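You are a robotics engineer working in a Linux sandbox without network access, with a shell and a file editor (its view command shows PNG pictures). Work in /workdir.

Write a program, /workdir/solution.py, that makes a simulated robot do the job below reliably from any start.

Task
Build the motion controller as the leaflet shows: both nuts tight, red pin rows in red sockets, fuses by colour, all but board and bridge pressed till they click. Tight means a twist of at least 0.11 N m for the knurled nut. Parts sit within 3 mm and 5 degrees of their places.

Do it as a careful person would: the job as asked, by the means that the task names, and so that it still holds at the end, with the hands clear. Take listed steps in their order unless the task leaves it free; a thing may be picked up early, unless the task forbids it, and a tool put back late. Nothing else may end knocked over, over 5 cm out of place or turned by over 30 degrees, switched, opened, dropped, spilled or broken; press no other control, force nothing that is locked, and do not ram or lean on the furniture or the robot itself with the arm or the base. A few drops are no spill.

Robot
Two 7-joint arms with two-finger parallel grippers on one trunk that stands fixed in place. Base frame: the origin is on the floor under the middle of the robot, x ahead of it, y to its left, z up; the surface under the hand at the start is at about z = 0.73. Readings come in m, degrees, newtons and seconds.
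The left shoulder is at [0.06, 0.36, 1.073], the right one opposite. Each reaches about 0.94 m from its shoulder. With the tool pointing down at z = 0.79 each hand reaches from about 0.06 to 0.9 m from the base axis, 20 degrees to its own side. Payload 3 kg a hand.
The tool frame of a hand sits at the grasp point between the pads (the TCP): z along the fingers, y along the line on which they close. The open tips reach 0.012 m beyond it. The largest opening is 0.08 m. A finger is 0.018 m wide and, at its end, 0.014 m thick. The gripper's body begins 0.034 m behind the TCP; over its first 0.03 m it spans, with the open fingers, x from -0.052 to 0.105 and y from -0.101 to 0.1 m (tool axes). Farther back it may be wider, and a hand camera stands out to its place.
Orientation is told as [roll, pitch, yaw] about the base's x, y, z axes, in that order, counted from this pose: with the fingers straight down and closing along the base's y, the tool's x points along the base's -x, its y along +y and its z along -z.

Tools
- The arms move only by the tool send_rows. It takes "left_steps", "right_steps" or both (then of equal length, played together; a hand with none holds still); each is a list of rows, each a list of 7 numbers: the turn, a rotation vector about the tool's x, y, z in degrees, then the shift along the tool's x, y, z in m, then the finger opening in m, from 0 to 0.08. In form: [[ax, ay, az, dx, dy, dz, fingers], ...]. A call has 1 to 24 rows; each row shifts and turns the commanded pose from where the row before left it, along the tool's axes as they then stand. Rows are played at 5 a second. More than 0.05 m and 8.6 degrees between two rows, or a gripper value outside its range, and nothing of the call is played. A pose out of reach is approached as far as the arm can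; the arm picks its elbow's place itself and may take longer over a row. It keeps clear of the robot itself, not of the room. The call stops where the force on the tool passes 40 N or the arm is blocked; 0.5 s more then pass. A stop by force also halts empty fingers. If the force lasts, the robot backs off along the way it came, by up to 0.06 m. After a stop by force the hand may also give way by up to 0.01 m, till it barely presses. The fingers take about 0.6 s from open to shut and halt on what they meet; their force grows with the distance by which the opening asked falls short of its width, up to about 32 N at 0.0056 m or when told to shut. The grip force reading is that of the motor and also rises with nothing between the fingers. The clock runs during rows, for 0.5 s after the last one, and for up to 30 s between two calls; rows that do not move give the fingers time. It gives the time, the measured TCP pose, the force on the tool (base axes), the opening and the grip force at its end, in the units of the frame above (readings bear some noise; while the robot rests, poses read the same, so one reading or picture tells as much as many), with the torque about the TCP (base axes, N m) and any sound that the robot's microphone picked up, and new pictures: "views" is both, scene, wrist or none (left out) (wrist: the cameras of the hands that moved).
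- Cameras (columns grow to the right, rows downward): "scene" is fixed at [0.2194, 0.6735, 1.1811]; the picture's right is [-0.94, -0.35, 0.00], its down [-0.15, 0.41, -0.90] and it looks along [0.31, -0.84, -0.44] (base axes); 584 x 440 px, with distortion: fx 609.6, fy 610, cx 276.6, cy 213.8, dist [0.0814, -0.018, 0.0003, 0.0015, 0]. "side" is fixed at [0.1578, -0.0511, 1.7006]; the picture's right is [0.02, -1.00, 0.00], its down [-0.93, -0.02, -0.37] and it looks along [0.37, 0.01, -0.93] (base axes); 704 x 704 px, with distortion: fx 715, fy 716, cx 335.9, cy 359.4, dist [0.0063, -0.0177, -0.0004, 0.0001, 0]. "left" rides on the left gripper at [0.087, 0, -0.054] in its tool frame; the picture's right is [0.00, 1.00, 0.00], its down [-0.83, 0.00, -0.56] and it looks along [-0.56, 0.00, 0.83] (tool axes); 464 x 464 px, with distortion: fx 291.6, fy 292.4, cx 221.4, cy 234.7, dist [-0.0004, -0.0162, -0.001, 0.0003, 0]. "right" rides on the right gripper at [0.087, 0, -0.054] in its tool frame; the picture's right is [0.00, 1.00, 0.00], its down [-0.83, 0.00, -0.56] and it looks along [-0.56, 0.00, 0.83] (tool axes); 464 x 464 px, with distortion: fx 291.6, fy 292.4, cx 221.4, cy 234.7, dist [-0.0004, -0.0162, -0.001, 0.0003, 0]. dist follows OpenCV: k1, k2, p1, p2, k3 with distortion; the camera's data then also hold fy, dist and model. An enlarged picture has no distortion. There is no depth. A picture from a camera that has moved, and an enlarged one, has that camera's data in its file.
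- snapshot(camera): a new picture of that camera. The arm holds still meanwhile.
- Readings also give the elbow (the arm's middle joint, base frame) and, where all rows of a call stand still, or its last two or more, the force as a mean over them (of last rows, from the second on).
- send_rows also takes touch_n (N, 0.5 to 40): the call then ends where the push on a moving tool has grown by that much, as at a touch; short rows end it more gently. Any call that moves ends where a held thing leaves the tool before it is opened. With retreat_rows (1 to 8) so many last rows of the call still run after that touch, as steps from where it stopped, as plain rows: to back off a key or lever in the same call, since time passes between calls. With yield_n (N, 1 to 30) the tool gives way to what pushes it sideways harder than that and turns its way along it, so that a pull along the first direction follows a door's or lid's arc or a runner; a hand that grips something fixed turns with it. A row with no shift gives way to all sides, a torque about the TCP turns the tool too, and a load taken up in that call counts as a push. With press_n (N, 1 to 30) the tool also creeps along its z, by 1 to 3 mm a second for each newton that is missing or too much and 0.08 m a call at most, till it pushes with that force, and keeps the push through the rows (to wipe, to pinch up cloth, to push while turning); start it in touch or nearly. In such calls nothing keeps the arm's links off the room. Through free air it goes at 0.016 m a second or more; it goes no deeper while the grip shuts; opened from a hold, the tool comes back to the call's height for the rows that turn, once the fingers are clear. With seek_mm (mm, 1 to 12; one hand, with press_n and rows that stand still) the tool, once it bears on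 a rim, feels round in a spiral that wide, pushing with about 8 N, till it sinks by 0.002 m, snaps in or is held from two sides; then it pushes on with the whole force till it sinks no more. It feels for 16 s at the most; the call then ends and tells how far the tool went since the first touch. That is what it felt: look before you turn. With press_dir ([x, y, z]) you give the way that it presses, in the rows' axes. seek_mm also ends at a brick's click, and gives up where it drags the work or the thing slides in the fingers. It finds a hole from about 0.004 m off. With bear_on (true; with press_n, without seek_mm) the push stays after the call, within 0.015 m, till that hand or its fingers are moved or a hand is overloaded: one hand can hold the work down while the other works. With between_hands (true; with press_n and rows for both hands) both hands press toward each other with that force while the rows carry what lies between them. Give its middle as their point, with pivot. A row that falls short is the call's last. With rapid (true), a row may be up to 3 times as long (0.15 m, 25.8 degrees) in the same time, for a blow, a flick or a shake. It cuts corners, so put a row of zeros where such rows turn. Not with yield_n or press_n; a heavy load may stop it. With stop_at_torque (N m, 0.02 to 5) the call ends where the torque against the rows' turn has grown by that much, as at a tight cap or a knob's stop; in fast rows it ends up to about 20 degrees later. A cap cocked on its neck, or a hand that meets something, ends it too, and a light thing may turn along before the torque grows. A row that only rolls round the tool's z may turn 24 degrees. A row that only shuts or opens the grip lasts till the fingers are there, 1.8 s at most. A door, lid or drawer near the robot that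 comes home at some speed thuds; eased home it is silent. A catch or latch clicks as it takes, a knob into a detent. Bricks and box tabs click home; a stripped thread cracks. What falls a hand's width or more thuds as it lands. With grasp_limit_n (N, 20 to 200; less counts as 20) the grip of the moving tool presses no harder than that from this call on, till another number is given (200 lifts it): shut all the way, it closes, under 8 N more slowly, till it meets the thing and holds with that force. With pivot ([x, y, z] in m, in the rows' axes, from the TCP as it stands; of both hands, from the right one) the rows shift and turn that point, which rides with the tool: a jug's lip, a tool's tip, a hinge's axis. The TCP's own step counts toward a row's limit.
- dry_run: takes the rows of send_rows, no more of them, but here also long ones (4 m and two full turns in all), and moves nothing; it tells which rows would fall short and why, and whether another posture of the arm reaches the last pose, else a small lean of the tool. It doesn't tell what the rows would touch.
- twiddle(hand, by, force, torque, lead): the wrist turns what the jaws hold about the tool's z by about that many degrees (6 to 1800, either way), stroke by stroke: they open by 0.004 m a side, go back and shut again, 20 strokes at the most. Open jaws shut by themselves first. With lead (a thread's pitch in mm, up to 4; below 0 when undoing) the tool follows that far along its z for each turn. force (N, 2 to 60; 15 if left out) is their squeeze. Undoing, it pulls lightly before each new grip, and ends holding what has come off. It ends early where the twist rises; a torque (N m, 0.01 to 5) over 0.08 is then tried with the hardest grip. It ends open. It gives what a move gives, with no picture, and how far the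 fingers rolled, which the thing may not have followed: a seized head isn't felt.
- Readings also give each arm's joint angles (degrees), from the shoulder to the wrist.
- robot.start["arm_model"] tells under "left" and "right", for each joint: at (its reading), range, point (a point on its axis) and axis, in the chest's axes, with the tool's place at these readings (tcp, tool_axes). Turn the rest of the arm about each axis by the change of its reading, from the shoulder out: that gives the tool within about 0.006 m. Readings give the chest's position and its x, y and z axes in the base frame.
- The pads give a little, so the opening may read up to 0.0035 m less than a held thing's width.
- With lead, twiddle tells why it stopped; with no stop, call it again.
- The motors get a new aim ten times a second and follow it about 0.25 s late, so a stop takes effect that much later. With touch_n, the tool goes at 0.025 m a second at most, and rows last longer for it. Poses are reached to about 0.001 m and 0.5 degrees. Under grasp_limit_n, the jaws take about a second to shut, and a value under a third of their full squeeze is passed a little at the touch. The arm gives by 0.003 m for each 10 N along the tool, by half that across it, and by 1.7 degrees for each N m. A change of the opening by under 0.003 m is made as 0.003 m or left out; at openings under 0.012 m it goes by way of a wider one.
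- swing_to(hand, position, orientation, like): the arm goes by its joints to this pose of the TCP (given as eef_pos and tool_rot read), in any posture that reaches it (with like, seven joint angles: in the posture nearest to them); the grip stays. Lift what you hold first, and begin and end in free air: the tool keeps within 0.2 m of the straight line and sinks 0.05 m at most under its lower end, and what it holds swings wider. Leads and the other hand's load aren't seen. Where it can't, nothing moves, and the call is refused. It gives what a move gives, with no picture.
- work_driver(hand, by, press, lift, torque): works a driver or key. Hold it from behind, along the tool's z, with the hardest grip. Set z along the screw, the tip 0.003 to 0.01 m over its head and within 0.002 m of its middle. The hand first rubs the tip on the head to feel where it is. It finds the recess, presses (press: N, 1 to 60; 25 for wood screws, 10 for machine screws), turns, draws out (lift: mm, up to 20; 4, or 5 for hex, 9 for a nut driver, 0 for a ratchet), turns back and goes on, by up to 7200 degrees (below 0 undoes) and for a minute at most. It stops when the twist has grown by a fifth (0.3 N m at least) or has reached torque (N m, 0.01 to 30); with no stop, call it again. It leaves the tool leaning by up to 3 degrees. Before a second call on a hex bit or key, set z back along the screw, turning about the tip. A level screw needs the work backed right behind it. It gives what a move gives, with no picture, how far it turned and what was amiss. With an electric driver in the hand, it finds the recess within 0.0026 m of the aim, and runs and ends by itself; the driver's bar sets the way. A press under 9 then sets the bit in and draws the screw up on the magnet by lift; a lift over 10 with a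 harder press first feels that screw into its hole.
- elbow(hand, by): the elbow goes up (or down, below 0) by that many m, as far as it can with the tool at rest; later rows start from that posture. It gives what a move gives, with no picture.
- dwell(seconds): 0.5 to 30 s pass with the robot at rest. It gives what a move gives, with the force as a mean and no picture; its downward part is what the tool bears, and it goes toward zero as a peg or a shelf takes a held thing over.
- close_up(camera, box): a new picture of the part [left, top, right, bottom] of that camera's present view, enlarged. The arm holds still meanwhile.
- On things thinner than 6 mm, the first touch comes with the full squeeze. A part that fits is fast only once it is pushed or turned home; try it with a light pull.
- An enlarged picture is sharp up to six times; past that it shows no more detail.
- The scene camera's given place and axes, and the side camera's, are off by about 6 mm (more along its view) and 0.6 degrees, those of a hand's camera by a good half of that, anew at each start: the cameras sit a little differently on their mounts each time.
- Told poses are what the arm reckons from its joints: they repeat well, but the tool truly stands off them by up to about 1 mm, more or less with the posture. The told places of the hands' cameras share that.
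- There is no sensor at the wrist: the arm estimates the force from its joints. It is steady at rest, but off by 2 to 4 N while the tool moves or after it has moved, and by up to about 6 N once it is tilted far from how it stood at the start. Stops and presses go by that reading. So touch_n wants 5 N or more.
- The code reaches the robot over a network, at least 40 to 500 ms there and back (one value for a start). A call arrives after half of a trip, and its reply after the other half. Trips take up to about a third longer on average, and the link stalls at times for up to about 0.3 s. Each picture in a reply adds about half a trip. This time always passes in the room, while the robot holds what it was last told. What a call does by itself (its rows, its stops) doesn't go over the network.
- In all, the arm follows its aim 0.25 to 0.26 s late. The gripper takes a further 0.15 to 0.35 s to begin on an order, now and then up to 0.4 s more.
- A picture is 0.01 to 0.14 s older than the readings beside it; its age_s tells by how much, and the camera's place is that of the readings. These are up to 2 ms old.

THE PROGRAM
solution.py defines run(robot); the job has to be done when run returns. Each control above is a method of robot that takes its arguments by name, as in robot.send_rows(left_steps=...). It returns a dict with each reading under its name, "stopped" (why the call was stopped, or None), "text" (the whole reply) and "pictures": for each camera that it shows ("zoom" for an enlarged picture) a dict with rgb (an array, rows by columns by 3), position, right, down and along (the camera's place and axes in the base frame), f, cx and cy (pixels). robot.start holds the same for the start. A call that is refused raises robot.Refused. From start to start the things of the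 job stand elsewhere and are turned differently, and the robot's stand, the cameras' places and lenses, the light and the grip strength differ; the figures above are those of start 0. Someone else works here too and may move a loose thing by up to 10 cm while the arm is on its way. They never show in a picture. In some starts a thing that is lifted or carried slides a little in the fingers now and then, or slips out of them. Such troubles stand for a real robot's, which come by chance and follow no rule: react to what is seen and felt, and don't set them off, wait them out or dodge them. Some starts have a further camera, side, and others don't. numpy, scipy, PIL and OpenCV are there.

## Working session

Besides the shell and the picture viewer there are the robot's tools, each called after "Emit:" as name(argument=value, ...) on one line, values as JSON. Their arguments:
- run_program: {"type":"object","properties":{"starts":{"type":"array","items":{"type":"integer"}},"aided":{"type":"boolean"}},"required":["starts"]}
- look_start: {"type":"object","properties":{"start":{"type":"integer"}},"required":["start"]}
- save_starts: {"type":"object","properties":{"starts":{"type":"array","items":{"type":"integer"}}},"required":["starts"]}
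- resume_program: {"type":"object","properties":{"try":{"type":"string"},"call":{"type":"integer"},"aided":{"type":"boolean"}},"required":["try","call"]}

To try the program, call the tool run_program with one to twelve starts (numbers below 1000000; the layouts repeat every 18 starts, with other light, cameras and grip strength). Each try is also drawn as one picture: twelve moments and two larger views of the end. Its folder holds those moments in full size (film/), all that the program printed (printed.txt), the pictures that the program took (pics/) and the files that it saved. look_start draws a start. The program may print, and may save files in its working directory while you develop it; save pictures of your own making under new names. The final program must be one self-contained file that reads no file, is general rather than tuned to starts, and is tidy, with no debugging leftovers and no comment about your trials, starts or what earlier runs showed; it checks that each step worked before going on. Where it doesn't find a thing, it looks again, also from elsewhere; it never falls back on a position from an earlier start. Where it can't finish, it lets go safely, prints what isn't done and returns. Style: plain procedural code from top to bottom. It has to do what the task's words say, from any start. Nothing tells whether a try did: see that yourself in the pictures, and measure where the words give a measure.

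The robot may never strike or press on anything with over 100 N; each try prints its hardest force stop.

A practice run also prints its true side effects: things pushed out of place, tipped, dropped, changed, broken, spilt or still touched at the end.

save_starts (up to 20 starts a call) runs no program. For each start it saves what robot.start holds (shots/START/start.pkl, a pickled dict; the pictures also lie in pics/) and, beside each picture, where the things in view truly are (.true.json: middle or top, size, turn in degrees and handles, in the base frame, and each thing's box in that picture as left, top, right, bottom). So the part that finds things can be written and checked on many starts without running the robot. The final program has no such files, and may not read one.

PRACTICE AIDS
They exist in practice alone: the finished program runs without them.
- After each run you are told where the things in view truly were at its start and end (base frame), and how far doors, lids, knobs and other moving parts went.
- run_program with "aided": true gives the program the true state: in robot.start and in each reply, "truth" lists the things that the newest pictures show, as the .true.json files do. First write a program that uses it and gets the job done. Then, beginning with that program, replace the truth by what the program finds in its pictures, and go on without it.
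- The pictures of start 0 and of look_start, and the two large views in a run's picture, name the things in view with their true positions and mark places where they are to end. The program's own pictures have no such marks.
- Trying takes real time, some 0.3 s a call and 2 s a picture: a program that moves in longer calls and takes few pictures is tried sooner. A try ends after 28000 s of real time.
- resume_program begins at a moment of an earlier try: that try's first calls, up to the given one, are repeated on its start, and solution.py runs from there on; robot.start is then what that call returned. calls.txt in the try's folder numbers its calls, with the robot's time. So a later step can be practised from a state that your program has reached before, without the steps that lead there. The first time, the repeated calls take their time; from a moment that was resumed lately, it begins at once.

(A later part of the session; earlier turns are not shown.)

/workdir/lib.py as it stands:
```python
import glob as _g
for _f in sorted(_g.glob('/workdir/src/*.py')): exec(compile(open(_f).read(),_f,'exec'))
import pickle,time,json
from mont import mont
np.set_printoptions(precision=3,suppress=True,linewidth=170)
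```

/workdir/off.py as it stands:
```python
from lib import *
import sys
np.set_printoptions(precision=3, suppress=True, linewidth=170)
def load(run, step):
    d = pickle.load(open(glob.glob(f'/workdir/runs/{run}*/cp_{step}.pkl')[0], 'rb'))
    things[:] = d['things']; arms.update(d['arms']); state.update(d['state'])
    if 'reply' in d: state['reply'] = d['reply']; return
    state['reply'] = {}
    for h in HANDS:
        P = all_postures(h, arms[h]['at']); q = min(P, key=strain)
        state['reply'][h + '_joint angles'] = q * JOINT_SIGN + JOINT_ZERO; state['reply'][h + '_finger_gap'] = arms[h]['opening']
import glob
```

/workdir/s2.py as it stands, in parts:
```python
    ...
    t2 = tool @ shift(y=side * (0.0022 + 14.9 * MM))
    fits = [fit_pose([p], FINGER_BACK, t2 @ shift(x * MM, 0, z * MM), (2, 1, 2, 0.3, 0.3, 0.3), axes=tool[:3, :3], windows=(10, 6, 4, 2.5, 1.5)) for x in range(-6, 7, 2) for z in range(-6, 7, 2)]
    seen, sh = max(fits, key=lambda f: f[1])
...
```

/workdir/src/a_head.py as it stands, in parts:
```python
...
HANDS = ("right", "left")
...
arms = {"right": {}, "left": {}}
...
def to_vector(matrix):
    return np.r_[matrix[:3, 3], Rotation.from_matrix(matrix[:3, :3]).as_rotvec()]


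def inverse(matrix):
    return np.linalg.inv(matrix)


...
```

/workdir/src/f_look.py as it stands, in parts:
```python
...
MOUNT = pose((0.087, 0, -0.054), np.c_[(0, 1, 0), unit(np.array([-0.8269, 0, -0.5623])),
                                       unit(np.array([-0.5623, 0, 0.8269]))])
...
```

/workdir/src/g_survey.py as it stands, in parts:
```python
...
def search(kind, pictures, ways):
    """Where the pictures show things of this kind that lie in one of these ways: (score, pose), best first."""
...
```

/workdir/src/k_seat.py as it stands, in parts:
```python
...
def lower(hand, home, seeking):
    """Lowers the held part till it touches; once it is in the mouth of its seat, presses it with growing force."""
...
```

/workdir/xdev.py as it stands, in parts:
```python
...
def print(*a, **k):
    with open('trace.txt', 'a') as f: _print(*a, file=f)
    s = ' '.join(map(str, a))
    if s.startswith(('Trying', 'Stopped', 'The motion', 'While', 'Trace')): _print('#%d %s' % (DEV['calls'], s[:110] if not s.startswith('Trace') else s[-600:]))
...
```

View /workdir/v/a.jpg

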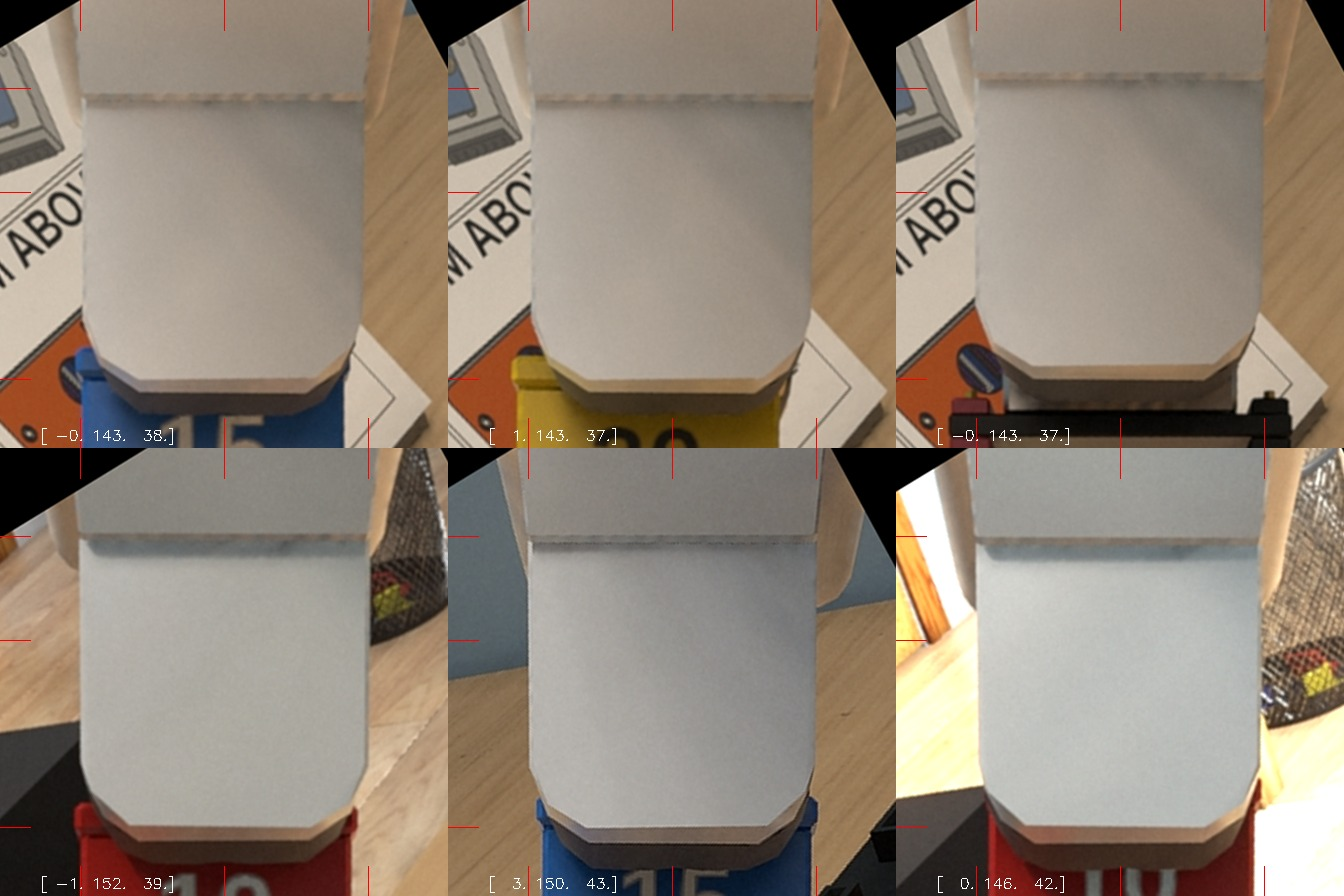

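```bash
cd /workdir && export OMP_NUM_THREADS=1; python3 - <<'EOF'
from off import *
for r in ('033_start12','033_start2','033_start8','033_start0'):
    load(r,1); print(r,[ (to_vector(inverse(MOUNT)@arms[h]['mount'])*[1000,1000,1000,57,57,57]).round(1) for h in HANDS])
EOF
sed -i 's/fits = \[fit_pose(\[p\], FINGER_BACK, t2 @ shift(x \* MM, 0, z \* MM), (2, 1, 2, 0.3, 0.3, 0.3)/fits = [fit_pose([p], FINGER_BACK, t2 @ shift(x * MM, 0, z * MM), (2, 8, 2, 0.3, 0.3, 0.3)/' s2.py; python3 s2.py 033_start12 033_start2 033_start8 | cut -c1-150
```

```text
033_start12 [array([-0.5,  1.3,  3.2, -0. , -0.1, -0.1]), array([-2.7, -1. ,  4.8, -0.1,  0. ,  0.3])]
033_start2 [array([-1.5, -0.4,  0.4,  0. , -0.1, -0.3]), array([ 4.1, -0.6,  0.9,  0. ,  0. ,  0. ])]
033_start8 [array([ 2.7,  2.3,  4.8, -0.1, -0. ,  0. ]), array([ 3.5,  2.7,  0.7, -0.1,  0. ,  0. ])]
033_start0 [array([-0.3,  0.1, -4.5, -0.1,  0. ,  0.2]), array([ 2.9, -0.3, -1.4, -0. , -0.1, -0.1])]
033_start12 435 finger [-0.3 -2.8 -1.4] 0.95 side [-2.3  0.  16.8  0.2] 0.96 both [-2.3 -0.  16.8  0.3] 0.83 own [ 1.1 -0.2 14.5 -4.7] 0.75 run [-3.  
033_start12 477 finger [-0.  -2.6 -1.6] 0.9 side [-0.6 -0.2 15.8 -0.1] 0.82 both [-0.6 -0.2 15.8 -0. ] 0.66 own [ 0.6 -0.2 15.1 -2.3] 0.61 run [-1.7 -
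033_start12 488 finger [-0.  -2.8 -1.4] 0.89 side [ -3.9  -0.1  24.5 -12.2] 0.17 both [ -4.1  -0.   24.4 -14. ] 0.26 own [ -2.5  -0.1  24.1 -11.4] 0.4
033_start12 495 finger [-0.2 -2.4 -1.5] 0.93 side [-0.7 -0.2 15.8 -0.1] 0.81 both [-0.6 -0.1 15.9 -0.1] 0.7 own [-0.8 -0.1 16.  -0.4] 0.6 run [-2.1 -0
033_start12 605 finger [-0.1 -3.1 -1.5] 0.88 side [-0.4  0.  16.9  1.8] 0.76 both [-0.4  0.  16.9  1.7] 0.64 own [-0.1  0.  16.8  0.9] 0.56 run [ 0.8 
033_start12 622 finger [ 0.2 -2.8 -1.6] 0.92 side [-0.4 -0.1 16.7  1.7] 0.79 both [-0.4 -0.1 16.8  1.8] 0.68 own [ 2.4 -0.1 14.7 -4.1] 0.8 run [-1.7 -
033_start12 629 finger [-0.2 -3.1 -1.6] 0.9 side [-0.4 -0.2 16.7  1.7] 0.78 both [-0.4 -0.1 16.8  1.8] 0.68 own [-0.7 -0.1 17.1  1.9] 0.64 run [-1.8 -
033_start12 636 finger [ 0.  -2.7 -1.7] 0.9 side [-0.4 -0.2 16.8  1.7] 0.8 both [-0.4 -0.1 16.8  1.8] 0.69 own [-0.8 -0.1 17.2  2. ] 0.63 run [-1.2 -0
033_start12 691 finger [ 0.  -2.8 -1.8] 0.9 side [-1.7  0.  16.7  0.8] 0.79 both [-1.7 -0.1 16.7  0.9] 0.64 own [ 1.3 -0.1 14.5 -5.3] 0.6 run [-0.9 -0
033_start12 708 finger [ 0.1 -2.7 -1.6] 0.91 side [-1.7 -0.1 16.6  0.8] 0.78 both [-1.7 -0.  16.7  0.9] 0.67 own [ 1.1 -0.1 14.6 -5.1] 0.67 run [-3.3 
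033_start12 715 finger [ 0.2 -2.6 -1.6] 0.91 side [-1.7 -0.1 16.6  0.4] 0.81 both [-1.7 -0.  16.7  0.8] 0.71 own [-4.3  0.  18.7  5.8] 0.81 run [-2.8 
033_start12 722 finger [-0.2 -2.5 -1.3] 0.89 side [-1.7 -0.  16.6  0.7] 0.81 both [-1.7 -0.  16.7  1. ] 0.74 own [-4.1  0.  18.6  5.8] 0.83 run [-3.3 
033_start12 811 finger [-0.  -3.1 -1.5] 0.91 side [-1.7  0.  17.4  0.9] 0.78 both [-1.7  0.  17.4  1.1] 0.68 own [ 1.4 -0.1 15.2 -5.3] 0.73 run [-0.9 
033_start12 1007 finger [ 0.1  0.9 -1.4] 0.89 side [-0.1 -0.1 13.  -0.1] 0.51 both [-0.1 -0.1 13.  -0.2] 0.63 own [ 0.2 -0.1 12.5  1.2] 0.84 run [-0.3
033_start12 1072 finger [-0.5  1.1 -1.6] 0.95 side [-1.  -0.  15.  -0.3] 0.56 both [-1.4 -0.  14.9 -0.2] 0.67 own [-1.2  0.  14.7 -0. ] 0.73 run [-0.8
033_start2 425 finger [ 2.2  1.3 -0.6] 0.96 side [-0.5  0.  16.5 -0.2] 0.99 both [-0.5 -0.  16.5 -0.1] 0.84 own [-0.1  0.  16.5 -0.2] 0.85 run [ 0.8  
033_start2 442 finger [ 2.5  1.2 -0.5] 0.95 side [-0.6  0.1 16.5 -0.1] 0.98 both [-0.5  0.  16.5  0. ] 0.83 own [-0.2  0.  16.5 -0. ] 0.81 run [ 0.8  
033_start2 516 finger [2.9 0.2 1. ] 0.95 side [-0.   0.  15.6  0.8] 0.78 both [ 0.  -0.1 15.6  0.4] 0.79 own [ 0.8 -0.1 15.  -1.4] 0.89 run [-0.4 -0. 
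033_start2 558 finger [ 2.2  1.6 -0.6] 0.96 side [-1.   0.  16.2  0.7] 0.81 both [-1.   0.2 16.3  0.8] 0.71 own [-0.8  0.2 16.5  1.4] 0.73 run [ 0.5  
033_start2 575 finger [ 1.8  1.2 -0.8] 0.95 side [-1.1  0.3 16.3  1. ] 0.87 both [-1.1  0.2 16.3  0.9] 0.73 own [-0.9  0.2 16.5  1.6] 0.81 run [-0.4  
033_start2 746 finger [3.1 4.2 0.7] 0.96 side [ 0.3 -0.  14.   2.5] 0.48 both [ 0.1 -0.  13.3  2. ] 0.6 own [ 0.2 -0.  13.2  1.8] 0.84 run [ 0.4 -0.  
033_start8 427 finger [-0.8 -1.   1.7] 0.87 side [ 0.1  0.  13.9  0.2] 0.91 both [ 0.1 -0.1 13.9  0.4] 0.85 own [ 0.5 -0.  13.7  0.1] 0.79 run [ 0.6 -
033_start8 485 finger [-0.8 -0.   0.1] 0.95 side [-0.4  0.  15.2  0.7] 0.9 both [-0.4  0.1 15.2  0.6] 0.83 own [-0.5  0.1 15.3 -0.2] 0.72 run [-1.1  0
033_start8 539 finger [-0.6  0.2  0.2] 0.94 side [-0.3  0.  15.   0.7] 0.91 both [-0.3 -0.  15.   0.6] 0.89 own [-0.1 -0.  14.9 -0.5] 0.91 run [-1.  -
```

```bash
cd /workdir && sed -n '/CHECKPOINT 15 /,/CHECKPOINT 16 /p' runs/033_start12/trace.txt | cut -c1-150 | grep -v "measure_controller\|STOPPED: stopped in row" | uniq | head -70; cat > st.py <<'EOF'
import sys,re,glob
for d in sorted(sum([glob.glob(f'/workdir/runs/{a}*') for a in sys.argv[1:]],[])):
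    out=[]; last=None
    for l in open(d+'/trace.txt'):
        m=re.search(r' enter (\d+) (\w\w\w)',l)
        if m: out.append(' '+m[2]+':')
        m=re.search(r'#(\d+) height (\S+) off',l)
        if m and out and m[1]!=last: out.append(m[2]+','); last=m[1]
        if 'snap' in l: out.append('!')
        if ' look_across' in l: out.append('X')
        if ' press_on_top' in l: out.append('P')
        if l.startswith('Trying'): out.append('T')
        if 'tight ' in l: out.append(l.split()[-1][0].lower())
    print(d.split('/')[-1],''.join(out))
EOF
python3 st.py 033
```

```text
CHECKPOINT 15 call 966 time 1474.4
#966 t=1474 cpu=172 relocate radio at [0.2731, -0.4811, 0.736] up 1.00
#966 t=1474 cpu=174 pick radio at [0.2731, -0.4811, 0.736] up 1.00 right cost 2.4 w 23.4
  #970 measure_loose right [-0.4  0.8  0.2  0.2  0.1 -0.7] 0.52
  #972 measure_loose right [-0.   0.4  0.9 -0.   0.2  0. ] 0.47
  #974 closed gap 22.4 grip 32.3
  #976 measure_held right [ 0.   0.3  0.   1.1 -0.  -0.1] 0.76
#976 t=1489 cpu=175 put_down [0.372, 0.04, 0.736]
  #978 measure_held right [ 0.   0.1 -0.2  2.3 -0.1 -0.1] 0.64
#982 t=1502 cpu=175 pick radio at [0.3725, 0.04, 0.736] up 1.00 right cost 0.6 w 12.9
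  #986 measure_loose right [-0.7  0.1  0.   0.  -0.   0.3] 0.77
  #988 measure_loose right [ 0.1 -0.   0.   0.   0.1 -0.2] 0.63
  #990 closed gap 12.4 grip 31.8
  #992 measure_held right [0.2 0.1 1.1 0.3 1.1 0.2] 0.83
#992 t=1514 cpu=176 enter 15 radio right
  #994 measure_held right [-0.   0.  -0.   0.2  0.2 -0. ] 0.71
  #997 measure_held right [-0.1 -0.  -0.  -0.1  0.9  0.1] 0.80
  #1001 height 5.2 off [0.1 0.4] F [-0.5  1.3 -0.6] gap 12.4
  #1002 measure_held right [-0.1 -0.  -0.1 -0.1  0.1  0. ] 0.66
#1003 t=1522 cpu=177 look_across right
  #1008 measure_held right [-1.3  0.   1.7  0.2 -6.1  0. ] 0.35
#1009 TROUBLE in look_across: the radio is not seen in the hand
#1009 TROUBLE in enter: the radio is not seen in the hand
Trying again: the radio is not seen in the hand.
CHECKPOINT r1009 call 1009 time 1531.6
#1009 t=1532 cpu=179 lay_down right
#1009 t=1532 cpu=179 put_down [0.452, 0.06, 0.736]
  #1011 measure_held right [ 0.1  0.  -0.   0.2 -1.  -0.1] 0.85
#1015 t=1543 cpu=179 find_again radio at [0.4525, 0.06, 0.736] up 1.00
#1025 t=1551 cpu=181 measure_anew radio at [0.4525, 0.06, 0.736] up 1.00
  #1029 measure_anew left [-0.3 -0.3  0.1 -0.8  0.7  0.1] 0.55
  #1029 measure_anew left [-0.3 -0.3  0.1 -0.8  0.7  0.2] 0.55
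  #1029 measure_anew left [  0.3   2.6   5.3  68.2 -67.8  70.7] 0.15
  #1029 measure_anew left [ -0.9   8.2   6.3  63.1  71.1 -71.5] 0.11
  #1029 measure_anew left [  -0.2   -2.9    1.9   -1.  -124.3 -128.3] 0.20
  #1029 measure_anew left [ -0.8  -2.8   1.7 -88.2  -1.6  -2.4] 0.19
  #1029 measure_anew left [   3.5    2.1    6.4    2.1 -127.6   -3.4] 0.10
  #1029 measure_anew left [   1.9    2.6    5.4 -156.     0.1   80.5] 0.12
  #1029 measure_anew left [  -1.8    0.8    5.3 -174.8    1.8   -1. ] 0.19
#1029 t=1558 cpu=183 pick radio at [0.4541, 0.0572, 0.7361] up 1.00 right cost 0.5 w 12.9
  #1032 measure_loose right [-2.1 -1.6 -0.2  1.3 -1.4 -0.1] 0.75
  #1034 measure_loose right [ 0.2 -0.1  0.3 -0.5  0.1 -0.1] 0.41
#1035 t=1568 cpu=184 find_again radio at [0.4524, 0.0593, 0.736] up 1.00
#1044 t=1574 cpu=186 measure_anew radio at [0.4524, 0.0593, 0.736] up 1.00
  #1048 measure_anew left [-0.2 -0.2  0.4 -0.   0.  -0.1] 0.48
  #1048 measure_anew left [-0.2 -0.2  0.4 -0.  -0.  -0.2] 0.49
  #1048 measure_anew left [  1.6   4.4   6.   57.7 -72.6  56.9] 0.09
  #1048 measure_anew left [ -0.9   8.8   5.7  64.2  69.4 -72.1] 0.11
  #1048 measure_anew left [  -0.6   -2.5    1.3   -0.4 -125.8 -128.6] 0.19
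  #1048 measure_anew left [ -1.3  -2.8   2.1 -89.4  -0.9   1.5] 0.19
  #1048 measure_anew left [   3.2    2.2    5.8    2.8 -129.1   -4.2] 0.11
  #1048 measure_anew left [   2.     2.4    5.7 -154.9   -0.7   79.8] 0.11
  #1048 measure_anew left [  -1.8    0.9    5.5 -173.4    1.5   -0.9] 0.24
#1048 t=1581 cpu=188 pick radio at [0.4539, 0.0571, 0.7364] up 1.00 left cost 0.4 w 12.9
  #1051 measure_loose left [-0.1 -0.1 -0.2  0.2 -0.1  0.1] 0.80
  #1053 measure_loose left [-0.2 -0.1  0.3  0.1 -0.1  0.3] 0.61
  #1055 closed gap 12.4 grip 32.1
  #1057 measure_held left [ 0.2  0.   0.3 -0.2 -1.   0.1] 0.85
#1057 t=1595 cpu=189 enter 15 radio left
  #1059 measure_held left [-0.1 -0.   0.  -0.2  0.1 -0.1] 0.85
  #1062 measure_held left [-0.  -0.  -0.   0.2  0.2 -0. ] 0.85
  #1066 height 5.1 off [ 0.  -0.5] F [-0.5  0.6  1.1] gap 12.4
  #1067 measure_held left [-0.   0.   0.   0.2  0.1  0.1] 0.73
#1068 t=1602 cpu=190 look_across left
  #1073 measure_held left [ 0.1  0.  -0.  -0.   0.  -0.1] 0.57
  #1076 measure_held left [-0.1  0.   0.1 -0.3 -0.3  0. ] 0.86
  #1079 measure_held left [ 0.  -0.  -0.1 -0.   0.2 -0.1] 0.83
  #1083 height 5.1 off [ 0.1 -0.5] F [-1.8  0.4  0. ] gap 12.4
  #1084 {'the left tool went since the first touch': '[-0.001, 0.0018, -0.0007]'}
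  #1084 height 3.8 off [-0.9  1.2] F [-3.9  5.   2.6] gap 12.4
033_start0  boa:1.4, nut:4.3,ft nut:5.2,TTTTT
033_start12  boa:0.5, nut:4.1,t nut:4.4,ft dri:1.4,1.2,1.1,! dri:1.5,1.3,1.2,! dri:1.3,1.0,! dri:1.0,0.9,0.7,! dri:1.3,1.2,1.0,0.9,! dri:1.1,1.0,0.9,0.8,!X red:4.3,3.9,2.1,! blu:6.1,XXXTTTX blu:5.9,XXX4.5,4.3,3.0,!X yel:5.5,XXXTTX yel:5.1,5.0,2.8,! blo:0.9,0.8,0.7,0.5,! blo:1.0,0.8,! blo:1.6,1.5,! rad:5.2,XXT rad:5.1,X5.1,3.8,3.7,2.7,! pos:1.3,1.1,1.0,! pos:1.9,1.8,1.6,! bri:8.8,0.4, fan:2.1,1.0,0.9,!
033_start2  boa:1.3, nut:3.7,ft nut:4.1,ft dri:1.0,0.9,0.8,! dri:1.6,1.5,! dri:1.4,1.3,1.1,! dri:1.3,1.2,0.9,! dri:1.0,0.8,0.8,! dri:1.5,1.4,1.3,!X red:6.5,X5.6,2.7,2.7,2.7,!X blu:5.5,4.9,3.8,!X yel:5.9,X4.6,4.2,! blo:3.4,0.4,0.3,! blo:1.3,1.1,1.1,0.9,! blo:1.3,1.1,1.0,! rad:5.5,X4.7,4.0,3.5,! pos:1.2,1.1,1.0,0.9,! pos:1.0,0.8,0.5,! bri:1.4, fan:2.3,2.0,1.4,!
033_start8  boa:0.5, nut:4.0,ft nut:4.7,t dri:1.3,1.2,1.1,1.0,! dri:1.6,1.5,1.4,! dri:0.7,0.5,! dri:1.6,1.5,1.4,1.3,! dri:1.6,1.4,1.3,! dri:1.5,1.3,1.2,1.1,!X red:5.4,5.4,4.4,!X blu:5.0,4.7,!X yel:4.5,3.7,! blo:1.5,1.4,1.2,! blo:1.5,1.3,1.2,! blo:0.6,0.5,0.4,! rad:4.9,4.4,! pos:9.4,1.1,0.9,! pos:5.6,2.1,1.9,! bri:-0.1, fan:1.5,1.4,1.3,1.3,PT fan:1.4,1.4,1.4,1.4,PT fan:1.4,1.4,1.4,1.4,PTT fan:1.4,1.3,1.2,1.2,PT
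```

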